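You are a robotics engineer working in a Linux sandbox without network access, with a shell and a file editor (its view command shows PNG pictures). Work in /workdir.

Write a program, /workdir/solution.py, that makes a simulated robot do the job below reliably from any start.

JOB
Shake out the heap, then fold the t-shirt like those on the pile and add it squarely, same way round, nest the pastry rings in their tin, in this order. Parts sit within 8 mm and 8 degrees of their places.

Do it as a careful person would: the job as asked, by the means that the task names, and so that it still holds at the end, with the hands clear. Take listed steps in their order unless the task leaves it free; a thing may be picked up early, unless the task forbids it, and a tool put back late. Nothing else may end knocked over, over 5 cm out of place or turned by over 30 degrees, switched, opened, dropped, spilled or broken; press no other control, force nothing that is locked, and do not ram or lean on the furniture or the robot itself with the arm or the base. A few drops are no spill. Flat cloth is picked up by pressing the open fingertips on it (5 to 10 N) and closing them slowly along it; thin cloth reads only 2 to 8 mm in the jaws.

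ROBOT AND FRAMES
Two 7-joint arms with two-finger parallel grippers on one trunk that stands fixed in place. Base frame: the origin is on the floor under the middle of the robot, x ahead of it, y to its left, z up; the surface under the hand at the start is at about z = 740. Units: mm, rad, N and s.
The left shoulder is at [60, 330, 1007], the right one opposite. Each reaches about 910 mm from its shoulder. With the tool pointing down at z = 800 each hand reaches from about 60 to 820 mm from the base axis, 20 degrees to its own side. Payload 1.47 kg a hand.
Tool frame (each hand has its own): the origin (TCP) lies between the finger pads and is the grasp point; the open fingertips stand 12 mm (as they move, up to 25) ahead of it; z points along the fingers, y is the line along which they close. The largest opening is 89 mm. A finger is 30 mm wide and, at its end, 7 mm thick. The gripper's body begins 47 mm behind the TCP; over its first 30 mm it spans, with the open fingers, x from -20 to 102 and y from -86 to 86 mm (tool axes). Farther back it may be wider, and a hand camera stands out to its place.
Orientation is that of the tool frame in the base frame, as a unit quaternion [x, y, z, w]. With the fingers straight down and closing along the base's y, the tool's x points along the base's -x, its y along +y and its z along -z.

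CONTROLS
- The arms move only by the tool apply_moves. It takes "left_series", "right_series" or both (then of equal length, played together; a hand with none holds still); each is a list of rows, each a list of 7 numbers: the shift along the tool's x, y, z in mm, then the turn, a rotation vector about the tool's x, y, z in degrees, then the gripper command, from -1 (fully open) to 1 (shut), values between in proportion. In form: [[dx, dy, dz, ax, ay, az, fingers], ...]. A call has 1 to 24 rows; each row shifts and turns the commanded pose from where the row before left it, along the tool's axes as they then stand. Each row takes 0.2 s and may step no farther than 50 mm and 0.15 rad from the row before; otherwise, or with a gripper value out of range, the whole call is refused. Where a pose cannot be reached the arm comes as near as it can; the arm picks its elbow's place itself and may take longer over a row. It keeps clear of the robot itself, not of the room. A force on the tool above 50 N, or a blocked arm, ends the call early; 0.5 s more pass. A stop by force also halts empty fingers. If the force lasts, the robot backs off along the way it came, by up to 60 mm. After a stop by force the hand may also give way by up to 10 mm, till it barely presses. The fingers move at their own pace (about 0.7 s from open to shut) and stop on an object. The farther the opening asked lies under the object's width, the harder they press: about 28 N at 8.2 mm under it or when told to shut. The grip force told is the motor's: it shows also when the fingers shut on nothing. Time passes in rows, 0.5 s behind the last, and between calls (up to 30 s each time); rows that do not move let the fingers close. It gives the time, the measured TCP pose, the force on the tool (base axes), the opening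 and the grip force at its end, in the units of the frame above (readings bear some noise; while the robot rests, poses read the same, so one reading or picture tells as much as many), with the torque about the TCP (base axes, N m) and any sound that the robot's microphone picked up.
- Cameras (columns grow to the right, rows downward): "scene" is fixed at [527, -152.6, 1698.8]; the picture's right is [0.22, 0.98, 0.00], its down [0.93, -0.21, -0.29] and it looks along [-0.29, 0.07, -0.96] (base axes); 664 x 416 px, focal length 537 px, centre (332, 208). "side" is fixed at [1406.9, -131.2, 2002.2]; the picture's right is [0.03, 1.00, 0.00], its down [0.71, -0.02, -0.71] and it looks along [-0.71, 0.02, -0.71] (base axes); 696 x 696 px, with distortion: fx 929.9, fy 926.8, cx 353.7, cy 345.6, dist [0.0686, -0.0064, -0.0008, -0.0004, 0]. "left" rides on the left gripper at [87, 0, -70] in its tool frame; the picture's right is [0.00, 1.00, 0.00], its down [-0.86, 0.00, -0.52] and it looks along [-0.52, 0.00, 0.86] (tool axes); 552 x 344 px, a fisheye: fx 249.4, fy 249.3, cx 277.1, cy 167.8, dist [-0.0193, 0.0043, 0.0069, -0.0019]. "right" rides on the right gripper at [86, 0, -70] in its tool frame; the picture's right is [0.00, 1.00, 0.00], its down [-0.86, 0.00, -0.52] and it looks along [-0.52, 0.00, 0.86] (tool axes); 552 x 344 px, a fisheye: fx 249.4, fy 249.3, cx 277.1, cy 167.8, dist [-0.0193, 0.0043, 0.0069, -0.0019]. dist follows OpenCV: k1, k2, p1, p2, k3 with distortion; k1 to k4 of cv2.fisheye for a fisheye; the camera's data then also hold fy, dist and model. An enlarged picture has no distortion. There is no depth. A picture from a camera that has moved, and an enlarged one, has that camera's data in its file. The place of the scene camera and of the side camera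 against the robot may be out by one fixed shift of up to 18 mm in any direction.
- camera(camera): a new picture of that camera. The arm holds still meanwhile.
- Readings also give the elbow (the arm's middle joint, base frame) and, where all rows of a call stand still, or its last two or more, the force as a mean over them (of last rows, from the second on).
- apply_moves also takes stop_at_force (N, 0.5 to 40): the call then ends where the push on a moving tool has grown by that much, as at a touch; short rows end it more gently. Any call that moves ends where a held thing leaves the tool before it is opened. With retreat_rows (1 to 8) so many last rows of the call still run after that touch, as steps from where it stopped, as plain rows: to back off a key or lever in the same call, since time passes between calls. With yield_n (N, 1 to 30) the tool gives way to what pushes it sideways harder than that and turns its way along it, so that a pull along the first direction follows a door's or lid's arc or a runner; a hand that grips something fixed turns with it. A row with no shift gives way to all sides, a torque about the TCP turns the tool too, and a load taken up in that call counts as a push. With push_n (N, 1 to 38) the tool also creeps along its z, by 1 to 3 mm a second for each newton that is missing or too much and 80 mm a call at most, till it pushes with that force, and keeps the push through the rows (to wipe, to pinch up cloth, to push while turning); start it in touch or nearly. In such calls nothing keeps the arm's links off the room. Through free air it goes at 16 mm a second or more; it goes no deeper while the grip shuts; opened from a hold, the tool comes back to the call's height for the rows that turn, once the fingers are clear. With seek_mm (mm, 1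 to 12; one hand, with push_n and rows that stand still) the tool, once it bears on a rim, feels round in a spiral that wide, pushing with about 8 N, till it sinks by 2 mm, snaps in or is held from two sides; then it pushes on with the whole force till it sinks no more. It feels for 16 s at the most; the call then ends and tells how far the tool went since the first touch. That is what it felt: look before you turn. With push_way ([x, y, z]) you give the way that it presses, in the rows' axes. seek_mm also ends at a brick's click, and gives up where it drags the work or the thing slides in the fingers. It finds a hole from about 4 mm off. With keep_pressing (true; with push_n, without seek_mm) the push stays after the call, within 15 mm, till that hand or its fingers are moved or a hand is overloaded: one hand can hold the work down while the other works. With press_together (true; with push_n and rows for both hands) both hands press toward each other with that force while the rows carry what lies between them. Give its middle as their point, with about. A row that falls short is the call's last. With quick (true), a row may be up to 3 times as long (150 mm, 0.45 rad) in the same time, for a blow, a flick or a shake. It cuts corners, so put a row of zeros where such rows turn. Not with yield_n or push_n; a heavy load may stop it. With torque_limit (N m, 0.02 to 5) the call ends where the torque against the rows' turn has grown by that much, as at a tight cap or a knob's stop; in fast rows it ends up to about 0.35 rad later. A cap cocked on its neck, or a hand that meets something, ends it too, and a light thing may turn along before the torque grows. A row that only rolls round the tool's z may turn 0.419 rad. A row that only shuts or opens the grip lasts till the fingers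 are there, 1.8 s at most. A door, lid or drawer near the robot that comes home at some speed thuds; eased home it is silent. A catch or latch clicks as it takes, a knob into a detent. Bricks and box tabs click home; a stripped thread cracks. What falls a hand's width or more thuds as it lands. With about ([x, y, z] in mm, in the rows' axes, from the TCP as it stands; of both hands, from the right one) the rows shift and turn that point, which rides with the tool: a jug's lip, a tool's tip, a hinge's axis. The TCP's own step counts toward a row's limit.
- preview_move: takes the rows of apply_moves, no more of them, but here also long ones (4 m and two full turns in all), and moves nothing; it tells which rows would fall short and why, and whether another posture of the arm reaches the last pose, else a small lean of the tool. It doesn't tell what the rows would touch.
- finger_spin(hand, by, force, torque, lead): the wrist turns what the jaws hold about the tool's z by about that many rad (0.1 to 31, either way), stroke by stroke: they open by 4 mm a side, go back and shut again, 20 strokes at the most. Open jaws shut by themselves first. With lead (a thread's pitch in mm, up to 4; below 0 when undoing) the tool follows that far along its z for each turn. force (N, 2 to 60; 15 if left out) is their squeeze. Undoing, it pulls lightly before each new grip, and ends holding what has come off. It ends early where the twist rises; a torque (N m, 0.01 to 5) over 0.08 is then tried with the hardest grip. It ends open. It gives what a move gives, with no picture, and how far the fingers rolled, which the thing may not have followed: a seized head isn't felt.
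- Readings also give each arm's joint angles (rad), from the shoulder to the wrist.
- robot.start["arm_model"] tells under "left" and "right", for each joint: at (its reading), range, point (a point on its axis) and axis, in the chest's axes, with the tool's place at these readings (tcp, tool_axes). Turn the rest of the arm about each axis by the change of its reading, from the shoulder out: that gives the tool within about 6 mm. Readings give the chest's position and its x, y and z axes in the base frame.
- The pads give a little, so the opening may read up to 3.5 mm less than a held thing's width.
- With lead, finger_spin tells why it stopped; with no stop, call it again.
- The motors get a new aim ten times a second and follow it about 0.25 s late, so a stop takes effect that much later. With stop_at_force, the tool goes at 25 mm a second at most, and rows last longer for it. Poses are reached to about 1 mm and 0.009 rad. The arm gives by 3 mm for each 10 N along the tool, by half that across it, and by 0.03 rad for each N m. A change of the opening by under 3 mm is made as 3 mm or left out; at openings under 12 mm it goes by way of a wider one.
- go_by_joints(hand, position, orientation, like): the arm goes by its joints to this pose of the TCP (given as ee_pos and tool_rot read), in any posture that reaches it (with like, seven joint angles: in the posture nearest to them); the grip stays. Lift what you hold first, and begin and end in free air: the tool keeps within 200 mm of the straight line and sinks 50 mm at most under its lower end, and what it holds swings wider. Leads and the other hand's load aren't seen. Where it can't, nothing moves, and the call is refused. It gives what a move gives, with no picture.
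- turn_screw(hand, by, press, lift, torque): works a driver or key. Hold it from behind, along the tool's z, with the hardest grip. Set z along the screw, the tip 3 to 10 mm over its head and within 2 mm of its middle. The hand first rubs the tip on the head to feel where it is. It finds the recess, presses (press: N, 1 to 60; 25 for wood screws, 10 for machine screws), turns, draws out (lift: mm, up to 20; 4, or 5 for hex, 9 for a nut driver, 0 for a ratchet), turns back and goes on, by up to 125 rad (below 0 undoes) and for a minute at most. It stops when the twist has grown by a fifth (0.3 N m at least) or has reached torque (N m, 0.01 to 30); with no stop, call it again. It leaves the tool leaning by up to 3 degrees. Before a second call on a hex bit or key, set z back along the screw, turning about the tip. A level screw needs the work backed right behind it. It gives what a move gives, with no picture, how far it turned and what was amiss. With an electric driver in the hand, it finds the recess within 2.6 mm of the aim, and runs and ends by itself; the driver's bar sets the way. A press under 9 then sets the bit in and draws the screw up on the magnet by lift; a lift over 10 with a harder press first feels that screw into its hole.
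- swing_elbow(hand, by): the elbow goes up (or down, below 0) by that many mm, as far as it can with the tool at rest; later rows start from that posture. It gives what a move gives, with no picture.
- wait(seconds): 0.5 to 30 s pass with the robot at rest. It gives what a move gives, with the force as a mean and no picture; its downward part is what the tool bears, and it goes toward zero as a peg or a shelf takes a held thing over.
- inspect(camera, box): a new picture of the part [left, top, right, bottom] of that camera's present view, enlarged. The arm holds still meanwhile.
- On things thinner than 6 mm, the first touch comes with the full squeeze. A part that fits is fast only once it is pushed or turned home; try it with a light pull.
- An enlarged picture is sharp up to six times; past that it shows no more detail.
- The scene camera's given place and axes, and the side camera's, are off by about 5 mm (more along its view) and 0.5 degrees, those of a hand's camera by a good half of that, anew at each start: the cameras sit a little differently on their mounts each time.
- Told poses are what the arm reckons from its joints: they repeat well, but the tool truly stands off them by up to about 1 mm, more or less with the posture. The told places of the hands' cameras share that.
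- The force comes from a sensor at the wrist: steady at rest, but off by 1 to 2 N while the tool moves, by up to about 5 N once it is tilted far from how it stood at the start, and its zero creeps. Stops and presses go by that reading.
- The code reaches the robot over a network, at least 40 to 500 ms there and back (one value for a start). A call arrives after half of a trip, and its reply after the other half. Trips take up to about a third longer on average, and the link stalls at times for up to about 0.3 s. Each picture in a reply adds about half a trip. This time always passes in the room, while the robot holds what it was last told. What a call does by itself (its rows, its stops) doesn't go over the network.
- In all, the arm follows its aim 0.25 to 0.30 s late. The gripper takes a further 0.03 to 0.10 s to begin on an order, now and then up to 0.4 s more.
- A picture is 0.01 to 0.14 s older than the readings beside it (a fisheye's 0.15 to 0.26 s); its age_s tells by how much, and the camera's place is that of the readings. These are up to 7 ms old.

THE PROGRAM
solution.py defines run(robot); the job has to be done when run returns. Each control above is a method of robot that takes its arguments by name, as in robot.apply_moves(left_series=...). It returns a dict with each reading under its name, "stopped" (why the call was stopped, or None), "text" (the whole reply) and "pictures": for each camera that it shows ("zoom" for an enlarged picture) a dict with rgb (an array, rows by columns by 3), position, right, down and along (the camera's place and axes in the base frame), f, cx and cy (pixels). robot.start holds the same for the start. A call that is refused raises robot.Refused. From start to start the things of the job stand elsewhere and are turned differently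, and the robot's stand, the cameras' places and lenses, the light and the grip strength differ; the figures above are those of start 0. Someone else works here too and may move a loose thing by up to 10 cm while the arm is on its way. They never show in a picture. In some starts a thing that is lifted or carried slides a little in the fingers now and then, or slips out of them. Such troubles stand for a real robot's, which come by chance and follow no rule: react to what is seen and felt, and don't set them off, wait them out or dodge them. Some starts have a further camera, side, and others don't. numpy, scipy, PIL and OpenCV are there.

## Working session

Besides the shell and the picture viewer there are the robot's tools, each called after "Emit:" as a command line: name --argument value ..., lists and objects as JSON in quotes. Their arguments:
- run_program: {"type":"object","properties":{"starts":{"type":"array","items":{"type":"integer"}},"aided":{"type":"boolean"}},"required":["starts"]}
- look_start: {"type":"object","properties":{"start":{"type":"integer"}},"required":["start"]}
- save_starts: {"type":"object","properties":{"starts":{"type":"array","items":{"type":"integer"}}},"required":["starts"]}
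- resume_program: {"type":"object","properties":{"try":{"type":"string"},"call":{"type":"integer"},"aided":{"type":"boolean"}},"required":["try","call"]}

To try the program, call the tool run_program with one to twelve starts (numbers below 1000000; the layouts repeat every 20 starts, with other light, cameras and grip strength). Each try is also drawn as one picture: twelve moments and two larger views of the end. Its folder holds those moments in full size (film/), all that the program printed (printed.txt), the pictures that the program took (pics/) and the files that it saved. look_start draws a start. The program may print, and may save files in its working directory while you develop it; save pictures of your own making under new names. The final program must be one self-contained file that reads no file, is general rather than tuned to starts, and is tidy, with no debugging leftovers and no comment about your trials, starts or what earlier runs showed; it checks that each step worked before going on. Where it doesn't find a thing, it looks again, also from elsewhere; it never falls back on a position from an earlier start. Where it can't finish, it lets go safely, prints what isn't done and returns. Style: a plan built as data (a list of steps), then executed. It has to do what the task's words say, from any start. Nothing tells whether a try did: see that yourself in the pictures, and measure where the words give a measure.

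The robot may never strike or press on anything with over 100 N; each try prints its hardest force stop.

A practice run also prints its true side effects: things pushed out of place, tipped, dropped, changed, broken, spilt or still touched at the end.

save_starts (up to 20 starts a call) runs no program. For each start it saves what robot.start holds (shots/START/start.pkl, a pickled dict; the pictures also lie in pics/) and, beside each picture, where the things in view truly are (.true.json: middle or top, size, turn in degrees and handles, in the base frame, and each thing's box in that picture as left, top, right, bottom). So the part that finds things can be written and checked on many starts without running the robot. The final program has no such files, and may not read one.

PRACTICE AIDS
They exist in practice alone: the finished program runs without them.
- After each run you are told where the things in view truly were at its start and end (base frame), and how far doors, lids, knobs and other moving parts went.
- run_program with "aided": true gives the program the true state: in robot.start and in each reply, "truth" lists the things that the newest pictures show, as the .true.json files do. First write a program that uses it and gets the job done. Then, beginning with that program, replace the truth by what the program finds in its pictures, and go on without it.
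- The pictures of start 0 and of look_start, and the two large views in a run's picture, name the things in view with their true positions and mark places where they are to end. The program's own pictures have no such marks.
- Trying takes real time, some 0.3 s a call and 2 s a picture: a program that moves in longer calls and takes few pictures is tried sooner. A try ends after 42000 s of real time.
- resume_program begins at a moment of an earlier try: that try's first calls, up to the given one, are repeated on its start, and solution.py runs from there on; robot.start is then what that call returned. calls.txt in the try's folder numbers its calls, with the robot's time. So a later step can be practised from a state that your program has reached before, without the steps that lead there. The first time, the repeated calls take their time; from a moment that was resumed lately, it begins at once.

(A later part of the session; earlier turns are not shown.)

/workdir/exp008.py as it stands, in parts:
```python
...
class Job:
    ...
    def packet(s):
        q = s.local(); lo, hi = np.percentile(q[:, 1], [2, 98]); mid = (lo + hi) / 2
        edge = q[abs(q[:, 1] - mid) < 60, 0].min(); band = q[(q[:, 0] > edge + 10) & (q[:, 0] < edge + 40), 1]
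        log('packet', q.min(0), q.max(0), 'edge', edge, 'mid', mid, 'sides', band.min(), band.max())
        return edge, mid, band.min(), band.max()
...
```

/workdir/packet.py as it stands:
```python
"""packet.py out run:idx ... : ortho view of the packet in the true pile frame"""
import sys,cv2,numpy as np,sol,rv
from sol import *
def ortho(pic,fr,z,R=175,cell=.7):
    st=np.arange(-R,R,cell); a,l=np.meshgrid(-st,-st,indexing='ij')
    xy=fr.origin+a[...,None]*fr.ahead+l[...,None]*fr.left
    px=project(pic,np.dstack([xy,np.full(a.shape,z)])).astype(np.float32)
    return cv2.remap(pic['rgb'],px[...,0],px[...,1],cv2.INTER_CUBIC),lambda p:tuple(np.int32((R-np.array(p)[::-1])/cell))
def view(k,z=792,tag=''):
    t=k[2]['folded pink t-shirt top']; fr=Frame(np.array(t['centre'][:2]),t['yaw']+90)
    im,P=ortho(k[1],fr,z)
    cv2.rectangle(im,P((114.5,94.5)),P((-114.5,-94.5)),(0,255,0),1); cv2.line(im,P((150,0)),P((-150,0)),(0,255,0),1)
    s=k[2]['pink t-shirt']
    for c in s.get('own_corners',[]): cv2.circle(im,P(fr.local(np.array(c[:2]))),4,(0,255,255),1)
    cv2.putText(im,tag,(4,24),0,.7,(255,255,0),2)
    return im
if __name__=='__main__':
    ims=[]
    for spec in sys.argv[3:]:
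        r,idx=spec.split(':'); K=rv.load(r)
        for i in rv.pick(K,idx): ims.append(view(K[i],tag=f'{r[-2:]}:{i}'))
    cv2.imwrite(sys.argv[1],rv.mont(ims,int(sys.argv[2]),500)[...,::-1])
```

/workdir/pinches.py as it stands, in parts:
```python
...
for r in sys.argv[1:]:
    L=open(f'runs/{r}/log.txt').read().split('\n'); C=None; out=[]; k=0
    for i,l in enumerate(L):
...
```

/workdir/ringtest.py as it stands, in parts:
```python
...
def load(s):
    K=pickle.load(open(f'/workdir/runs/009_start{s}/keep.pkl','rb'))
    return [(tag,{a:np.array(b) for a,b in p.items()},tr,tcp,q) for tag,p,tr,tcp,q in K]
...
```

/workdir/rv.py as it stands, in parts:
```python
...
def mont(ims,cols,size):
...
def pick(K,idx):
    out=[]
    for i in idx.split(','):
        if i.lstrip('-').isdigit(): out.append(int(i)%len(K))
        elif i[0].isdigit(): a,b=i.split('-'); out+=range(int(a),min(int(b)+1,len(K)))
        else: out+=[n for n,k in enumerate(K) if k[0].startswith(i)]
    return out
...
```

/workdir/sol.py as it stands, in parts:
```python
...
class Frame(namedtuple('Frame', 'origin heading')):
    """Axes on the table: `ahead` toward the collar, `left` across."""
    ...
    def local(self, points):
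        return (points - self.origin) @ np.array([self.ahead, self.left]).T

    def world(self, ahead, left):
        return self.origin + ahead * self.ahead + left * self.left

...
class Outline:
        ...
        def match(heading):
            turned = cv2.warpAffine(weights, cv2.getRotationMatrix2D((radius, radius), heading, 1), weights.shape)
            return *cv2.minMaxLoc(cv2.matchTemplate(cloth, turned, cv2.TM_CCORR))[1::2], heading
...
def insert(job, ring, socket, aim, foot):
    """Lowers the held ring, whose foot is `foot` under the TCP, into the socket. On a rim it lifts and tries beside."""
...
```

View /tmp/a.png

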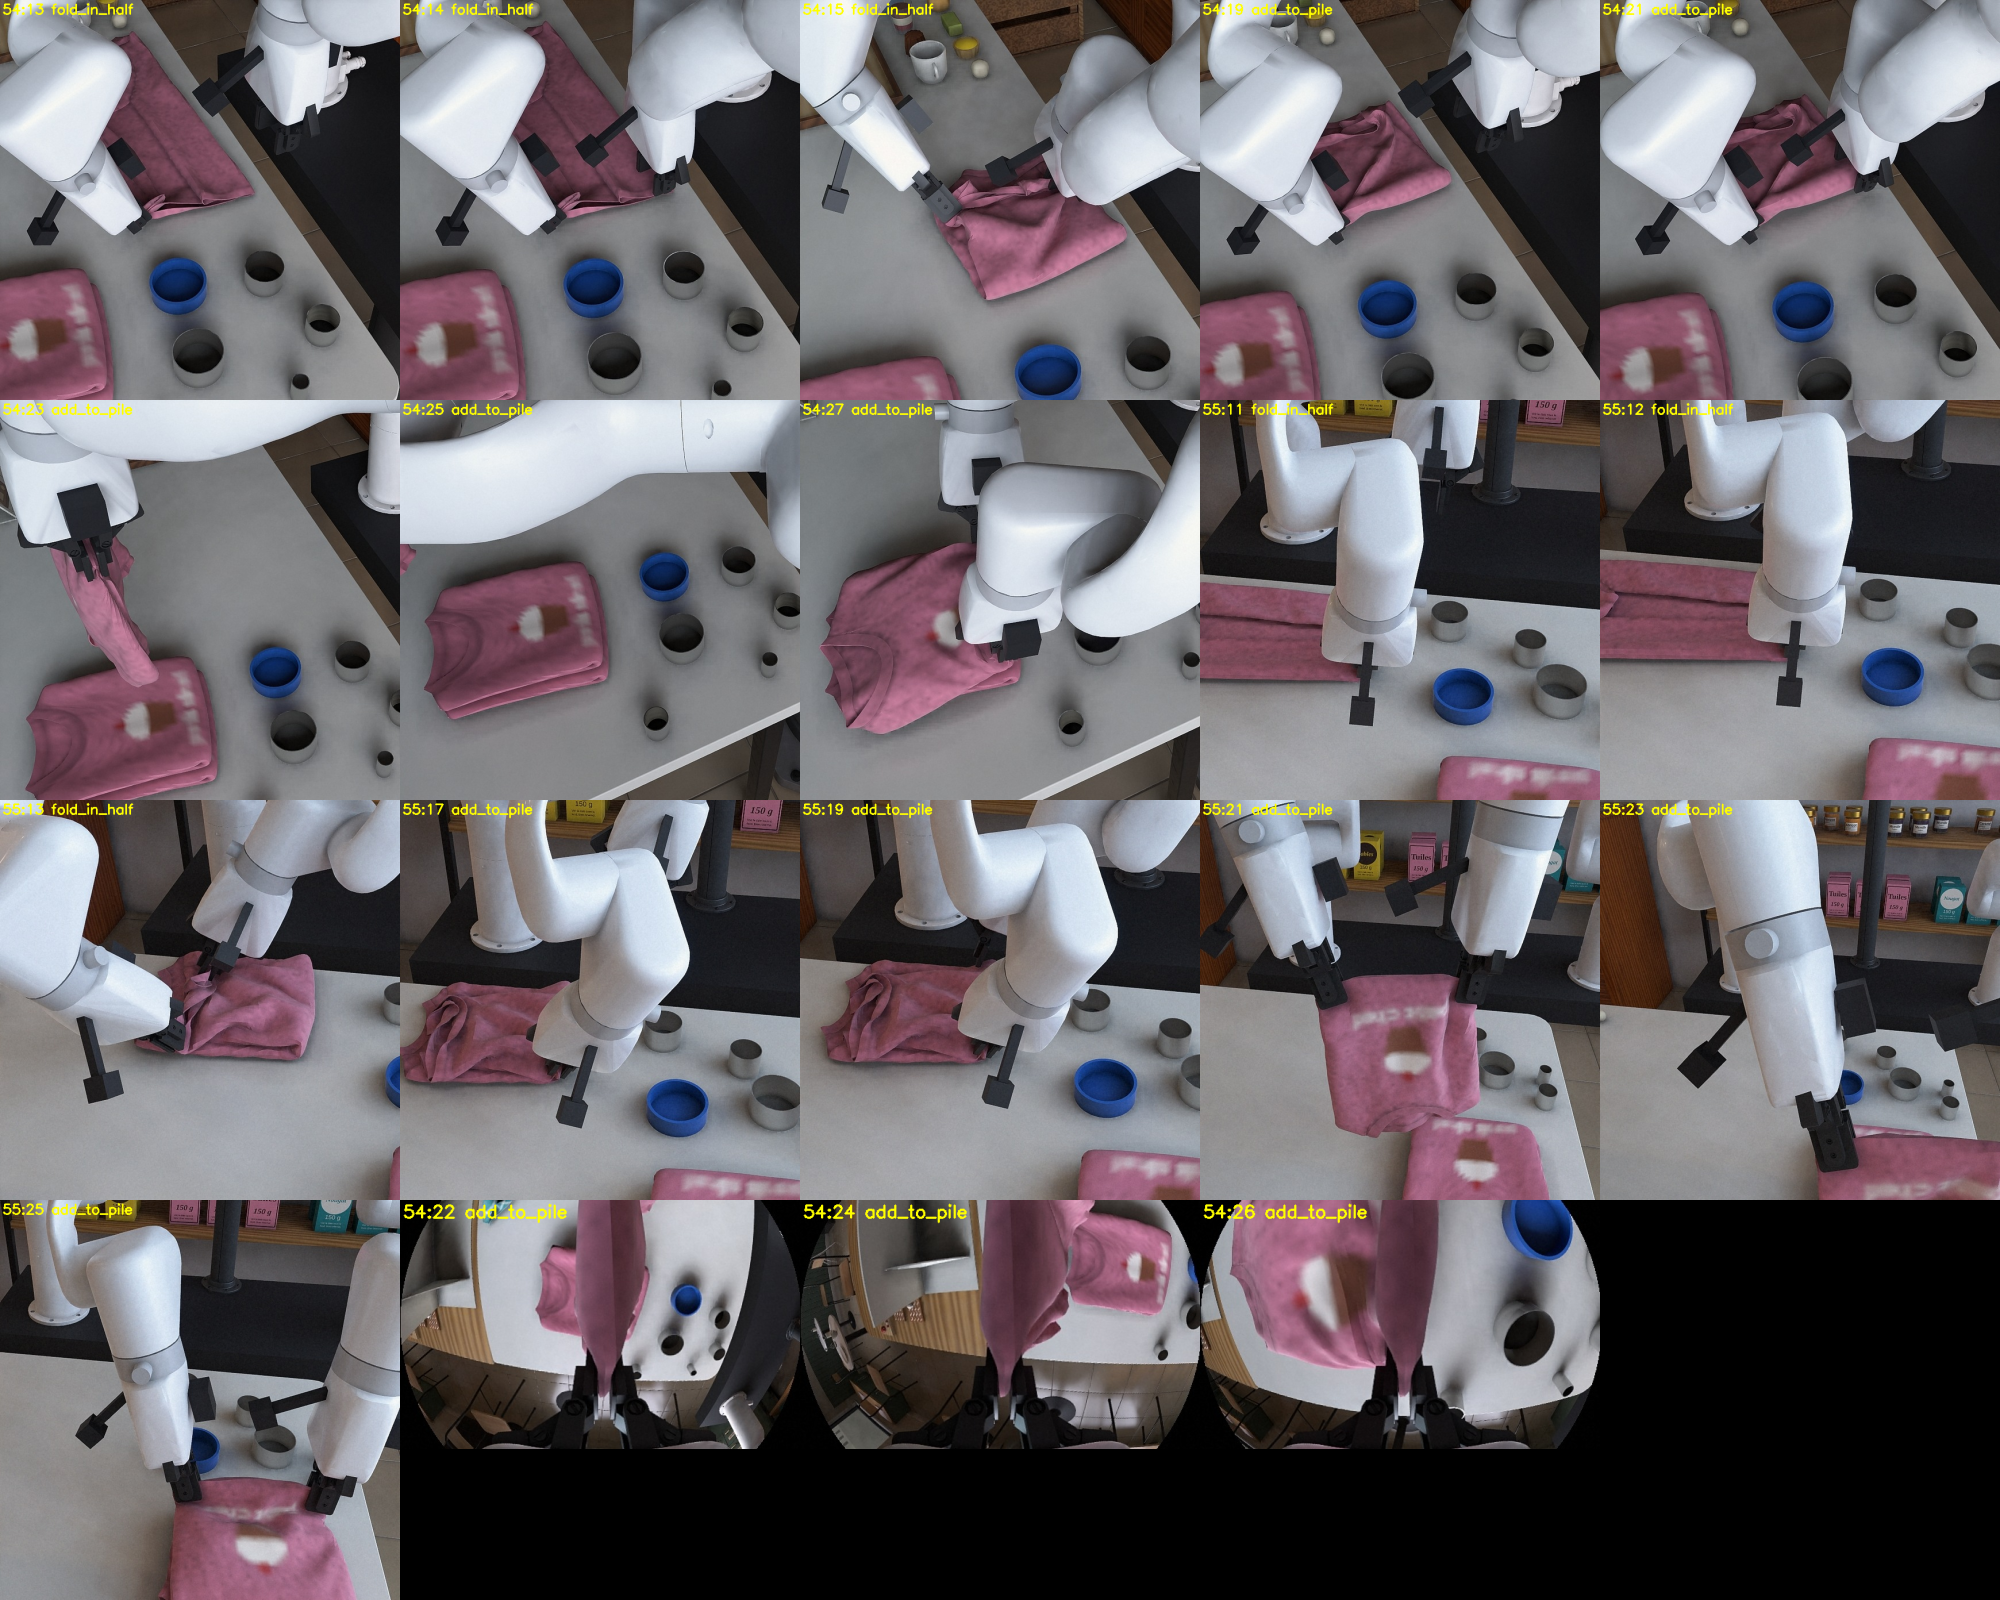

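```bash
cd /workdir; cat > half.py <<'E'
import sys,re,cv2,numpy as np,sol,rv,packet
from sol import *
def folded(r):
    L=[l for l in open(f'runs/{r}/log.txt') if l.startswith('  folded Frame')][-1]
    m=re.match(r'  folded Frame\(origin=array\(\[ *([-\d.]+), *([-\d.]+) *\]\), heading=np.float64\(([-\d.]+)',L); return Frame(np.array([float(m[1]),float(m[2])]),float(m[3]))
if __name__=='__main__':
    ims=[]
    for spec in sys.argv[3:]:
        r,idx=spec.split(':'); K=rv.load(r); f=folded(r)
        for i in rv.pick(K,idx):
            im,P=packet.ortho(K[i][1],Frame(f.world(125,0),f.heading),752)
            cv2.rectangle(im,P((114.5,94.5)),P((-114.5,-94.5)),(0,255,0),1); cv2.line(im,P((150,0)),P((-150,0)),(0,255,0),1)
            cv2.putText(im,f'{r[-2:]}:{i}',(4,24),0,.7,(255,255,0),2); ims.append(im)
    cv2.imwrite(sys.argv[1],rv.mont(ims,int(sys.argv[2]),500)[...,::-1])
E
python3 half.py /tmp/a.png 3 017_start52:14 017_start54:16 017_start55:14 017_start57:16 017_start58:12 017_start58:8
for s in 54 55; do sed -n '/STEP fold_in_half/,/STEP find_rings/p' runs/017_start$s/log.txt | grep -v -E "truth|KEEP|inspect|camera" | cut -c1-150; done
```

```text
STEP fold_in_half call 76 t 218.1
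#77 apply_moves 5s t=219.8 {'quick': True} 
     left 3 [246.3, 54.4, 912.9] F [0.3, -0.1, -0.1] open 35.8 q [0.4, -0.6, 0.6, 2.7, 0.4, 0.9, 0.7]
#78 go_by_joints 7s t=221.7 {'hand': 'right'} 
     right 0 [406.9, -189.5, 914.0] F [-0.5, 0.2, 0.5] open 88.3 q [0.5, -0.2, -0.1, 2.4, -0.1, 1.0, 0.5]
#79 apply_moves 4s t=223.0 {'quick': True} 
     right 3 [407.6, -159.1, 781.6] F [-0.4, 0.0, 0.4] open 35.5 q [0.5, 0.1, -0.1, 2.5, -0.2, 0.6, 0.6]
#80 apply_moves 110s t=226.8 {'push_n': 8} 
     right 15 [409.2, -160.7, 767.5] F [-1.9, -0.8, 9.5] open 7.7 q [0.5, 0.2, -0.1, 2.5, -0.2, 0.5, 0.6]
#81 apply_moves 59s t=228.6 {'quick': True} 
     left 5 [245.7, -96.3, 914.4] F [0.2, -1.0, -0.7] open 35.8 q [0.2, -0.0, 0.9, 2.2, 0.1, 0.8, 1.2]
     right 5 [418.2, -160.7, 771.1] F [-0.4, 0.0, 0.8] open 3.5 q [0.4, 0.4, -0.0, 2.1, 0.1, 1.1, 0.3]
#83 apply_moves 49s t=230.4 {'quick': True} 
     left 3 [265.5, -163.6, 780.7] F [0.0, 0.1, 0.4] open 35.8 q [0.6, 0.5, 0.6, 2.1, -0.4, 0.6, 1.5]
#85 apply_moves 133s t=234.5 {'push_n': 8} 
     left 15 [267.6, -170.7, 769.5] F [-0.6, -0.9, 8.9] open 6.7 q [0.7, 0.6, 0.5, 2.0, -0.4, 0.6, 1.5]
#86 apply_moves 233s t=239.5 {} 
     left 20 [277.4, -312.5, 778.0] F [-0.1, 0.5, 3.0] open 5.8 q [0.9, 0.8, 0.4, 1.8, -0.3, 0.1, 1.5]
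     right 20 [432.2, -325.9, 781.0] F [-0.5, 0.1, 0.9] open 3.5 q [0.0, 0.4, -0.2, 2.1, 0.4, 1.2, -0.5]
#88 apply_moves 149s t=244.7 {'quick': True} 
     left 14 [329.5, 21.2, 1047.6] F [-0.1, -0.3, 0.0] open 32.3 q [0.0, -0.3, 0.7, 2.0, 0.2, 1.3, -0.3]
     right 14 [322.9, -276.0, 1072.8] F [-0.5, 0.1, 0.5] open 89.0 q [0.1, -1.1, 0.1, 2.6, 0.1, 1.2, 0.1]
  folded Frame(origin=array([ 338.21754047, -158.45633895]), heading=np.float64(-85.97625789675205)) pile Frame(origin=array([613.94006348, -31.420021
STEP add_to_pile call 89 t 244.7
#90 apply_moves 5s t=246.2 {'quick': True} 
     left 2 [569.6, -0.5, 1061.4] F [0.6, 1.0, -0.2] open 89.0 q [-0.1, 0.2, 0.7, 1.7, -0.2, 0.9, 0.1]
#91 go_by_joints 7s t=248.0 {'hand': 'left'} 
     left 0 [569.1, -1.8, 1062.7] F [0.1, -0.2, 0.2] open 89.0 q [0.6, 0.1, 0.0, 1.7, 0.0, 0.9, 0.0]
#93 apply_moves 6s t=249.9 {'quick': True} 
     left 3 [239.5, 10.9, 910.7] F [0.2, -0.3, -0.1] open 47.7 q [0.8, -0.4, 0.3, 2.7, 0.4, 0.7, 0.8]
#94 go_by_joints 8s t=251.8 {'hand': 'right'} 
     right 0 [410.0, -219.2, 913.2] F [-0.4, 0.1, 0.5] open 89.0 q [0.6, -0.2, -0.1, 2.4, -0.3, 1.1, 0.6]
#95 apply_moves 13s t=253.1 {'quick': True} 
     right 3 [410.4, -189.9, 784.8] F [-0.7, 0.3, 0.6] open 48.3 q [0.6, 0.1, -0.1, 2.5, -0.4, 0.7, 0.7]
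#96 apply_moves 161s t=257.7 {'push_n': 8} 
     right 19 [413.2, -193.4, 769.1] F [0.7, -1.3, 8.8] open 8.0 q [0.6, 0.2, -0.1, 2.5, -0.4, 0.6, 0.7]
#97 apply_moves 93s t=259.7 {'quick': True} 
     left 5 [238.1, -140.4, 913.5] F [-0.1, 0.0, -0.2] open 47.7 q [0.7, 0.0, 0.5, 2.3, 0.1, 0.6, 1.2]
     right 5 [420.4, -193.6, 772.0] F [-0.7, 0.1, 0.7] open 6.7 q [0.5, 0.4, -0.1, 2.1, -0.1, 1.1, 0.4]
#100 apply_moves 68s t=261.7 {'quick': True} 
     left 3 [259.4, -210.3, 785.1] F [0.0, -0.4, -0.2] open 47.7 q [0.9, 0.5, 0.3, 2.1, -0.2, 0.4, 1.4]
#103 apply_moves 179s t=266.9 {'push_n': 8} 
     left 19 [261.1, -219.1, 770.9] F [0.9, -1.4, 8.9] open 8.0 q [0.9, 0.6, 0.3, 2.0, -0.2, 0.3, 1.4]
#104 apply_moves 167s t=272.5 {} 
     left 24 [577.2, -49.9, 1041.8] F [-0.3, -0.8, 0.2] open 7.7 q [0.4, 0.5, 0.3, 1.2, -0.1, 1.3, -0.8]
     right 24 [584.2, -215.3, 1045.7] F [-0.5, 0.1, 0.2] open 6.7 q [0.3, -0.0, -0.1, 1.9, 0.4, 1.0, 1.4]
#107 apply_moves 58s t=275.2 {} 
     left 6 [756.5, 32.7, 1047.2] F [0.2, -0.3, -0.1] open 7.0 q [0.3, 0.8, 0.3, 0.8, -0.1, 1.1, -1.3]
     right 6 [733.2, -133.2, 1045.5] F [-0.8, 0.3, 0.0] open 6.4 q [0.3, 0.4, -0.1, 1.4, 0.3, 0.8, 1.8]
#110 apply_moves 128s t=279.1 {} 
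     left 13 [529.0, 62.2, 827.3] F [0.5, -0.7, 0.5] open 7.0 q [0.2, 0.3, 0.3, 2.2, -0.0, 0.5, -1.2]
     right 13 [504.9, -102.8, 826.2] F [-0.5, 0.2, 0.4] open 6.7 q [0.4, 0.2, 0.0, 2.4, 0.5, 0.3, 1.8]
#113 apply_moves 73s t=284.1 {'quick': True} 
     left 15 [569.5, -1.4, 1062.8] F [-0.1, -0.8, -0.6] open 89.0 q [0.3, 0.2, 0.3, 1.7, -0.1, 0.9, 0.1]
     right 15 [330.1, -541.6, 1118.8] F [-0.8, 0.5, 0.3] open 27.5 q [0.4, -0.6, -0.7, 2.0, -0.4, 1.7, -0.3]
  folded Frame(origin=array([ 338.21754047, -158.45633895]), heading=np.float64(-85.97625789675205)) pile Frame(origin=array([615.58001709, -30.939994
STEP find_rings call 114 t 284.1
STEP fold_in_half call 63 t 169.0
#64 apply_moves 4s t=170.4 {'quick': True} 
     left 3 [232.3, 52.6, 913.5] F [-0.4, 0.6, 0.3] open 35.7 q [0.8, -0.5, 0.2, 2.7, 0.2, 0.9, 0.9]
#65 go_by_joints 5s t=172.1 {'hand': 'right'} 
     right 0 [391.0, -176.7, 913.9] F [0.3, -0.3, 0.0] open 88.9 q [0.5, -0.3, -0.1, 2.5, -0.1, 1.0, 0.5]
#66 apply_moves 7s t=173.3 {'quick': True} 
     right 3 [391.3, -147.9, 780.5] F [0.3, -0.1, 0.0] open 36.0 q [0.5, 0.1, -0.0, 2.5, -0.2, 0.5, 0.6]
#67 apply_moves 73s t=177.0 {'push_n': 8} 
     right 15 [395.2, -148.9, 768.8] F [0.0, -2.2, 9.5] open 3.8 q [0.5, 0.1, -0.0, 2.5, -0.2, 0.5, 0.6]
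#68 apply_moves 55s t=179.3 {'quick': True} 
     left 5 [232.4, -97.7, 914.6] F [-0.2, 0.0, -0.2] open 35.7 q [0.7, -0.0, 0.4, 2.3, 0.1, 0.8, 1.2]
     right 5 [403.1, -147.6, 771.3] F [0.0, -0.6, 2.4] open 3.5 q [0.4, 0.4, 0.0, 2.1, 0.0, 1.1, 0.3]
#70 apply_moves 33s t=180.8 {'quick': True} 
     left 3 [251.9, -167.5, 781.2] F [-0.3, 0.0, -0.2] open 35.7 q [0.9, 0.5, 0.3, 2.1, -0.2, 0.5, 1.4]
#72 apply_moves 94s t=184.6 {'push_n': 8} 
     left 15 [255.2, -171.1, 768.0] F [-1.1, 0.4, 7.6] open 6.6 q [0.9, 0.5, 0.3, 2.1, -0.2, 0.5, 1.4]
#73 apply_moves 208s t=190.1 {} 
     left 20 [269.3, -309.9, 778.0] F [-0.1, 0.2, 2.8] open 6.3 q [1.0, 0.7, 0.3, 1.8, -0.1, 0.1, 1.3]
     right 20 [421.5, -317.8, 782.2] F [0.4, -0.2, -0.2] open 3.5 q [0.0, 0.4, -0.2, 2.2, 0.4, 1.2, -0.5]
#75 apply_moves 177s t=194.1 {'quick': True} 
     left 14 [330.2, 19.9, 1049.5] F [-0.2, 0.0, -0.6] open 31.5 q [0.4, -0.2, 0.4, 2.0, 0.1, 1.3, -0.2]
     right 14 [312.4, -272.4, 1070.5] F [0.5, -0.5, -1.3] open 88.9 q [0.1, -1.1, 0.1, 2.7, 0.1, 1.2, 0.2]
  folded Frame(origin=array([ 324.20459453, -150.50899084]), heading=np.float64(-84.29230331343936)) pile Frame(origin=array([636.99993896,  47.999988
STEP add_to_pile call 76 t 194.1
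#77 apply_moves 7s t=196.2 {'quick': True} 
     left 3 [587.6, 69.6, 1064.3] F [-0.3, 0.3, 0.1] open 88.5 q [0.2, 0.1, 0.3, 1.8, -0.0, 0.9, 0.0]
#79 apply_moves 6s t=197.9 {'quick': True} 
     left 4 [212.8, 37.0, 912.0] F [0.3, 0.2, -0.2] open 40.2 q [0.6, -0.7, 0.5, 2.9, 0.8, 0.7, 0.6]
#80 go_by_joints 7s t=199.9 {'hand': 'right'} 
     right 0 [377.7, -188.8, 911.7] F [0.1, -0.1, -0.4] open 88.9 q [0.7, -0.2, -0.0, 2.4, -0.4, 1.1, 0.7]
#81 apply_moves 20s t=201.1 {'quick': True} 
     right 3 [377.7, -159.9, 788.2] F [0.3, -0.2, 0.1] open 39.5 q [0.7, 0.1, -0.0, 2.5, -0.5, 0.8, 0.9]
#82 apply_moves 205s t=205.4 {'push_n': 8} 
     right 18 [379.6, -168.1, 769.2] F [1.2, -0.7, 8.9] open 8.4 q [0.7, 0.2, -0.0, 2.5, -0.5, 0.8, 0.9]
#83 apply_moves 80s t=207.1 {'quick': True} 
     left 5 [213.2, -115.1, 912.5] F [-0.1, 0.7, 0.0] open 40.2 q [0.4, -0.2, 0.8, 2.5, 0.5, 0.5, 0.9]
     right 5 [388.7, -168.5, 773.4] F [0.8, 0.3, 3.6] open 7.7 q [0.5, 0.4, 0.0, 2.1, -0.2, 1.2, 0.6]
#86 apply_moves 98s t=209.8 {'quick': True} 
     left 3 [234.0, -183.8, 786.5] F [-0.2, 0.3, 0.1] open 40.2 q [0.8, 0.4, 0.4, 2.3, -0.4, 0.1, 1.6]
#89 apply_moves 200s t=214.3 {'push_n': 8} 
     left 18 [236.5, -195.6, 768.6] F [0.7, 0.9, 7.4] open 7.7 q [0.8, 0.5, 0.3, 2.2, -0.4, 0.1, 1.6]
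#90 apply_moves 253s t=220.6 {} 
     left 24 [566.1, 9.9, 1038.2] F [-0.2, 0.6, -0.2] open 6.6 q [0.3, 0.3, 0.3, 1.5, -0.0, 1.2, -0.8]
     right 24 [593.6, -142.9, 1037.9] F [1.0, -0.1, -0.3] open 6.6 q [0.3, 0.1, -0.1, 1.8, 0.4, 1.0, 1.4]
#93 apply_moves 88s t=223.3 {} 
     left 8 [762.1, 126.5, 1038.3] F [-0.3, 0.5, 0.1] open 6.6 q [0.1, 0.6, 0.2, 1.1, -0.1, 1.0, -1.2]
     right 8 [764.9, -32.9, 1034.9] F [1.1, -0.1, -0.3] open 6.6 q [0.4, 0.7, -0.1, 1.0, 0.3, 1.0, 1.8]
#96 apply_moves 142s t=226.9 {} 
     left 13 [539.2, 121.2, 823.4] F [0.0, 0.4, 0.3] open 6.6 q [0.1, 0.3, 0.3, 2.2, -0.0, 0.4, -1.1]
     right 13 [544.4, -36.3, 821.9] F [1.6, -0.1, 1.3] open 6.6 q [0.5, 0.4, 0.0, 2.1, 0.4, 0.4, 1.7]
#99 apply_moves 130s t=231.8 {'quick': True} 
     left 15 [589.3, 70.6, 1060.9] F [-0.3, 0.7, 0.4] open 88.5 q [0.1, 0.1, 0.4, 1.8, -0.0, 0.9, 0.0]
     right 15 [334.4, -540.1, 1121.6] F [0.7, 0.1, -0.6] open 27.6 q [0.3, -0.6, -0.7, 2.0, -0.4, 1.6, -0.3]
  folded Frame(origin=array([ 324.20459453, -150.50899084]), heading=np.float64(-84.29230331343936)) pile Frame(origin=array([637.4418335 ,  45.908836
STEP find_rings call 100 t 231.8
```

View /tmp/a.png

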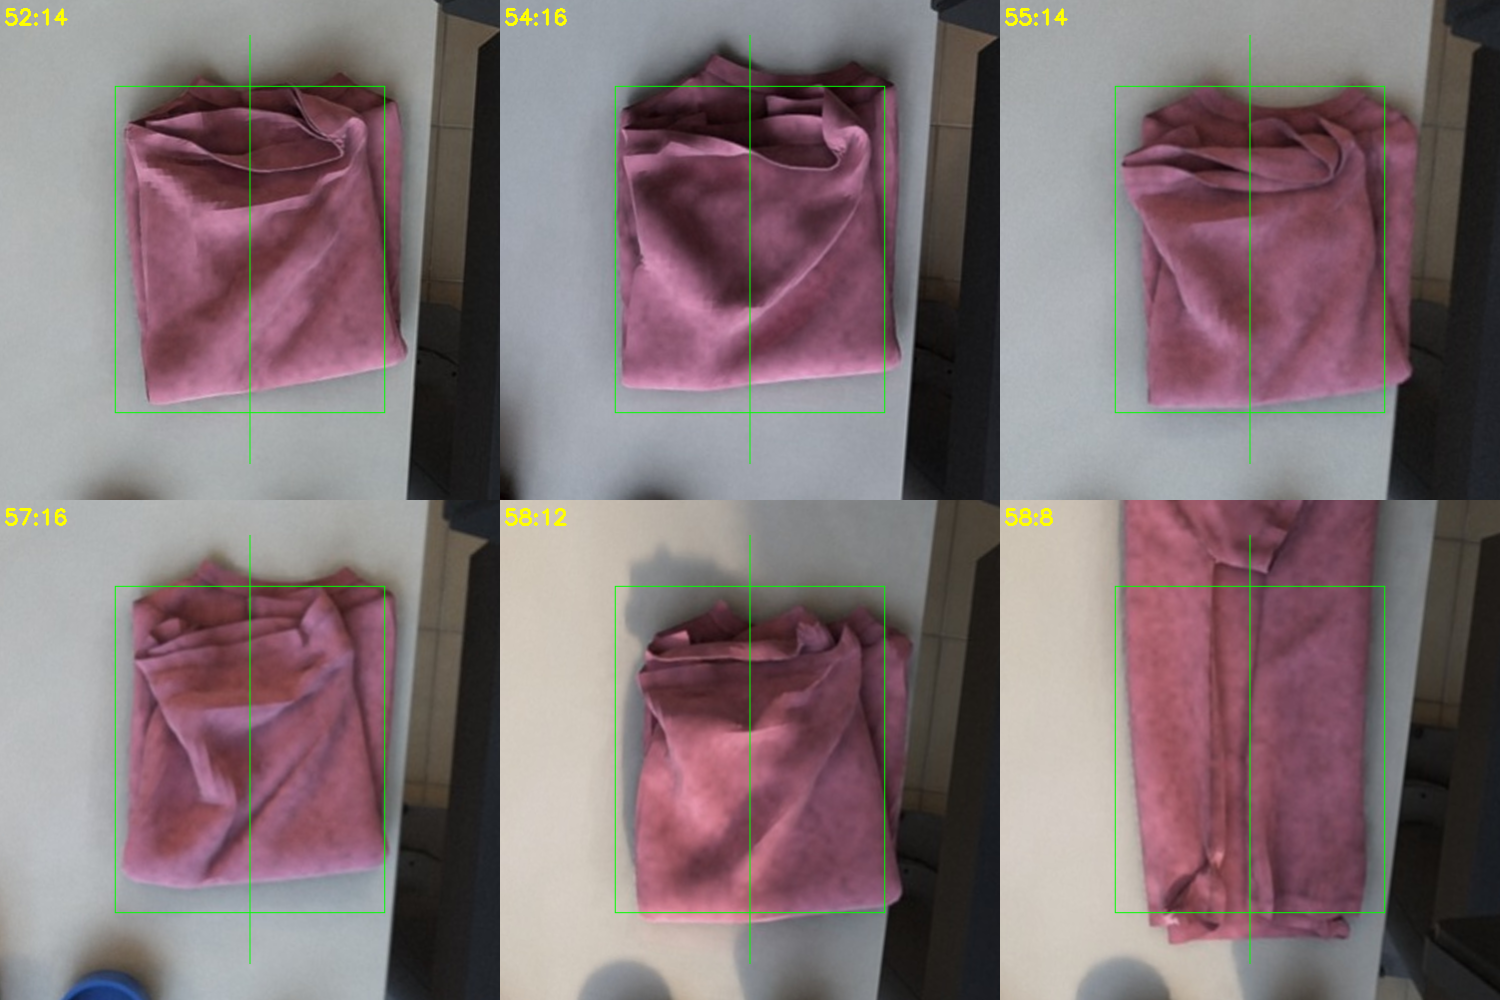

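```bash
cd /workdir; cat > /tmp/c.py <<'E'
import sys; sys.path.insert(0,'/workdir')
import cv2,numpy as np,rv,packet,half
from sol import *
top=[];bot=[]
for s,a,b in((52,12,14),(54,12,16),(55,10,14),(57,12,16),(58,8,12)):
    r=f'017_start{s}';K=rv.load(r); f=half.folded(r)
    for i,o,L in((a,345,top),(b,160,bot)):
        im,P=packet.ortho(K[i][1],Frame(f.world(o,0),f.heading),748,R=130,cell=.65)
        cv2.line(im,P((150,0)),P((-150,0)),(0,255,0),1)
        for y in(-94.5,94.5): cv2.line(im,P((150,y)),P((-150,y)),(0,255,0),1)
        t=K[i][2]['pink t-shirt']; cv2.circle(im,P(Frame(f.world(o,0),f.heading).local(np.array(t['neck'][:2]))),4,(0,255,255),1)
        L.append(im)
cv2.imwrite('/tmp/a.png',rv.mont(top+bot,5,400)[...,::-1])
E
python3 /tmp/c.py; for s in 52 54 55 57 58; do sed -n '/STEP fold_in_half/,/STEP find_rings/p' runs/017_start$s/log.txt | grep -E "^     (left|right)" | awk '{for(i=1;i<=NF;i++) if($i=="open" && $(i+1)<20) printf "%s%s ", substr($1,1,1),$(i+1)}'; echo; done
```

```text
r6.7 r6.1 l6.1 l5.6 r3.5 r7.2 r6.7 l8.8 l7.2 r6.4 l7.2 r6.4 l7.2 r6.4 
r7.7 r3.5 l6.7 l5.8 r3.5 r8.0 r6.7 l8.0 l7.7 r6.7 l7.0 r6.4 l7.0 r6.7 
r3.8 r3.5 l6.6 l6.3 r3.5 r8.4 r7.7 l7.7 l6.6 r6.6 l6.6 r6.6 l6.6 r6.6 
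r7.1 r4.0 l6.1 l3.1 r4.0 r8.0 r7.6 l8.4 l7.1 r7.1 l7.1 r7.1 l7.1 r7.1 
r6.4 r2.9 l2.9 l2.9 r2.9 r8.1 r6.7 l6.7 l6.1 r6.7 l5.5 r6.7 l5.5 r6.7 
```

View /tmp/a.png

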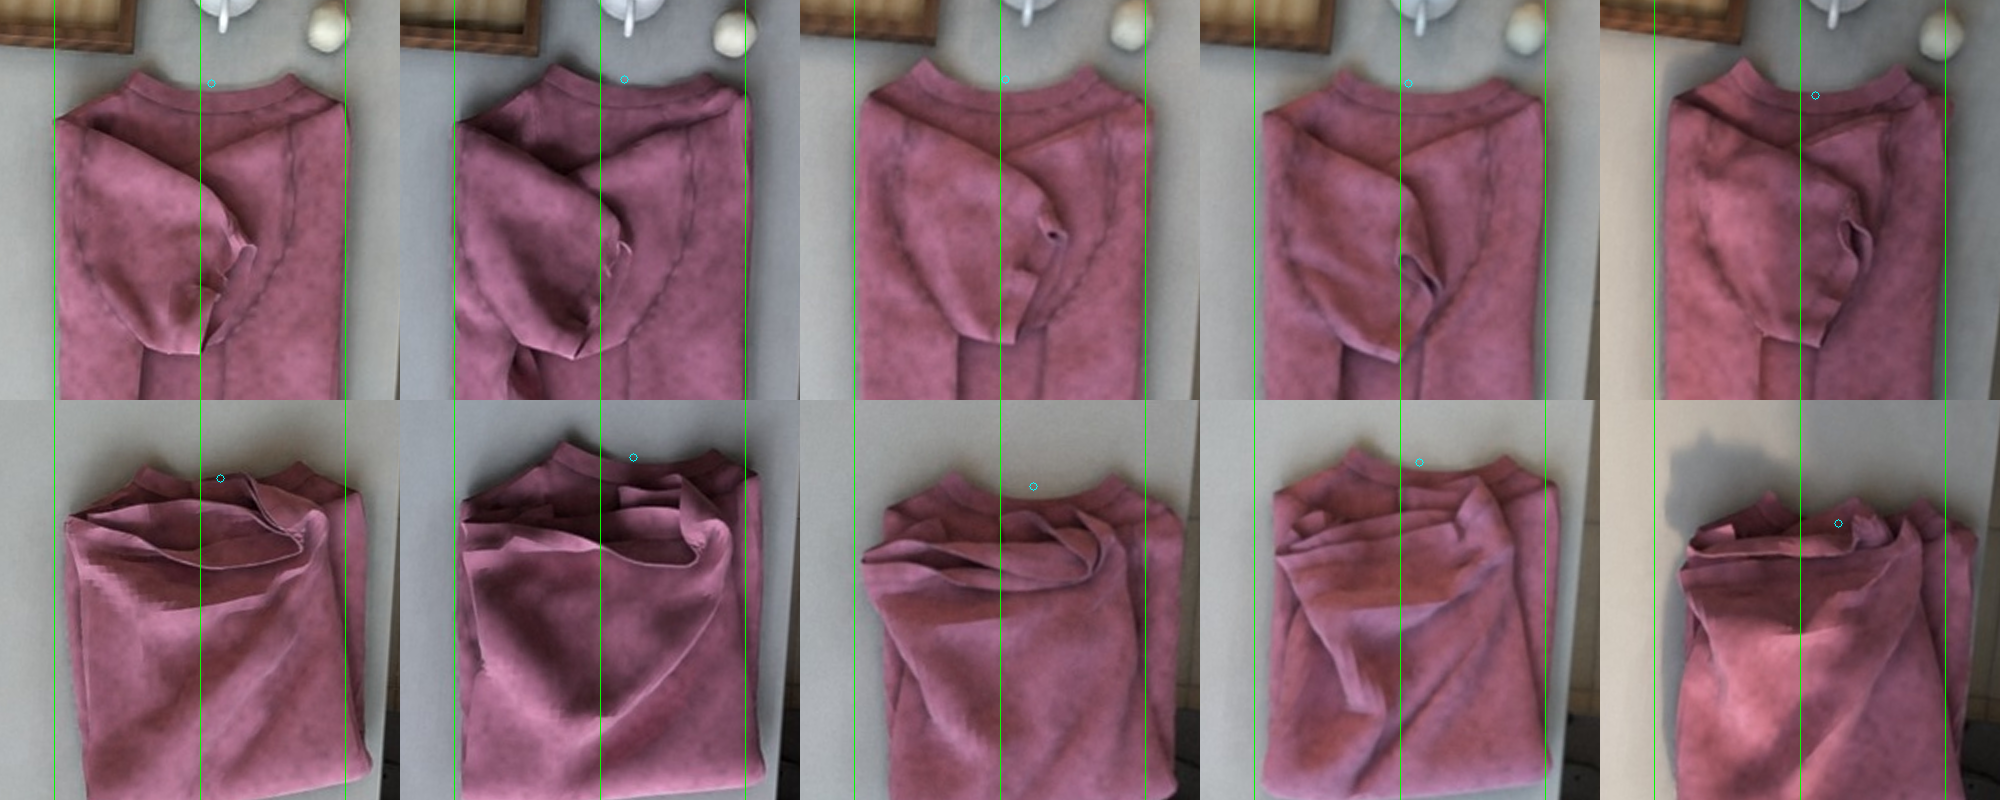

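```bash
cd /workdir; cat > spread.py <<'E'
"""spread.py out cols size run:idx : top views with fitted outline and true corners (H hem, S sleeve)"""
import sys,cv2,numpy as np,rv
from sol import *
import packet
def view(k,tag):
    fr=Frame(np.array([450.,-370.]),0.)
    im,P=packet.ortho(k[1],fr,744,R=290,cell=1.45)
    t=k[2]['pink t-shirt']
    for n,c in enumerate(t.get('own_corners',[])): cv2.putText(im,'HHSS'[n]+str(n),tuple(np.array(P(fr.local(np.array(c[:2]))))+[-12,6]),0,.55,(0,255,255) if n<2 else (0,255,0),2)
    cv2.circle(im,P(fr.local(np.array(t['neck'][:2]))),5,(255,255,255),2)
    cv2.putText(im,tag,(4,20),0,.6,(255,255,0),2); return im
if __name__=='__main__':
    ims=[]
    for spec in sys.argv[4:]:
        r,idx=spec.split(':'); K=rv.load(r)
        for i in rv.pick(K,idx): ims.append(view(K[i],f'{r.split("start")[1]}:{i} {K[i][0][:8]} t{K[i][4]:.0f}'))
    cv2.imwrite(sys.argv[1],rv.mont(ims,int(sys.argv[2]),int(sys.argv[3]))[...,::-1])
E
python3 spread.py /tmp/a.png 6 333 017_start53:2-19 017_start52:3-8 017_start57:3-8;  grep -E "STEP|FIT|STOP" runs/017_start53/log.txt | cut -c1-150
```

```text
STEP survey call 0 t 0
STEP shake_heap call 4 t 8.7
STEP take_a_corner call 8 t 21.0
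STEP take_the_far_corner call 13 t 33.5
STEP spread_till_the_hem_shows call 19 t 50.3
   FIT [-44.1, -391.0] 5.5 area 47428.0 print False {'hem': [0, 0], 'side': [0, 0], 'sleeve': [0, 0], 'shoulder': [1, 1]}
   FIT [474.9, -464.9] 127.6 area 43560.0 print False {'hem': [0, 0], 'side': [0, 0], 'sleeve': [0, 1], 'shoulder': [0, 0]}
   FIT [587.9, -272.3] -167.5 area 50860.0 print False {'hem': [0, 0], 'side': [0, 0], 'sleeve': [0, 0], 'shoulder': [1, 0]}
   FIT [243.0, -126.9] -78.6 area 58836.0 print True {'hem': [1, 0], 'side': [1, 0], 'sleeve': [0, 0], 'shoulder': [0, 0]}
   FIT [368.7, -25.9] -109.8 area 50040.0 print False {'hem': [0, 0], 'side': [0, 0], 'sleeve': [1, 0], 'shoulder': [1, 0]}
   FIT [398.8, -414.7] 92.7 area 55336.0 print True {'hem': [1, 1], 'side': [1, 0], 'sleeve': [0, 0], 'shoulder': [0, 0]}
  STOPPED the hem does not show
STEP take_a_corner call 61 t 190.9
STEP take_the_far_corner call 61 t 190.9
STEP spread_till_the_hem_shows call 67 t 207.6
   FIT [92.3, -466.1] 50.5 area 66608.0 print False {'hem': [0, 0], 'side': [0, 0], 'sleeve': [0, 1], 'shoulder': [0, 0]}
   FIT [104.0, -366.5] 29.4 area 67508.0 print False {'hem': [0, 0], 'side': [0, 1], 'sleeve': [0, 0], 'shoulder': [0, 1]}
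   FIT [388.4, -536.3] 108.9 area 94376.0 print True {'hem': [0, 0], 'side': [0, 0], 'sleeve': [0, 1], 'shoulder': [0, 1]}
   FIT [57.4, -466.8] 28.0 area 87088.0 print False {'hem': [0, 0], 'side': [0, 0], 'sleeve': [0, 1], 'shoulder': [1, 1]}
```

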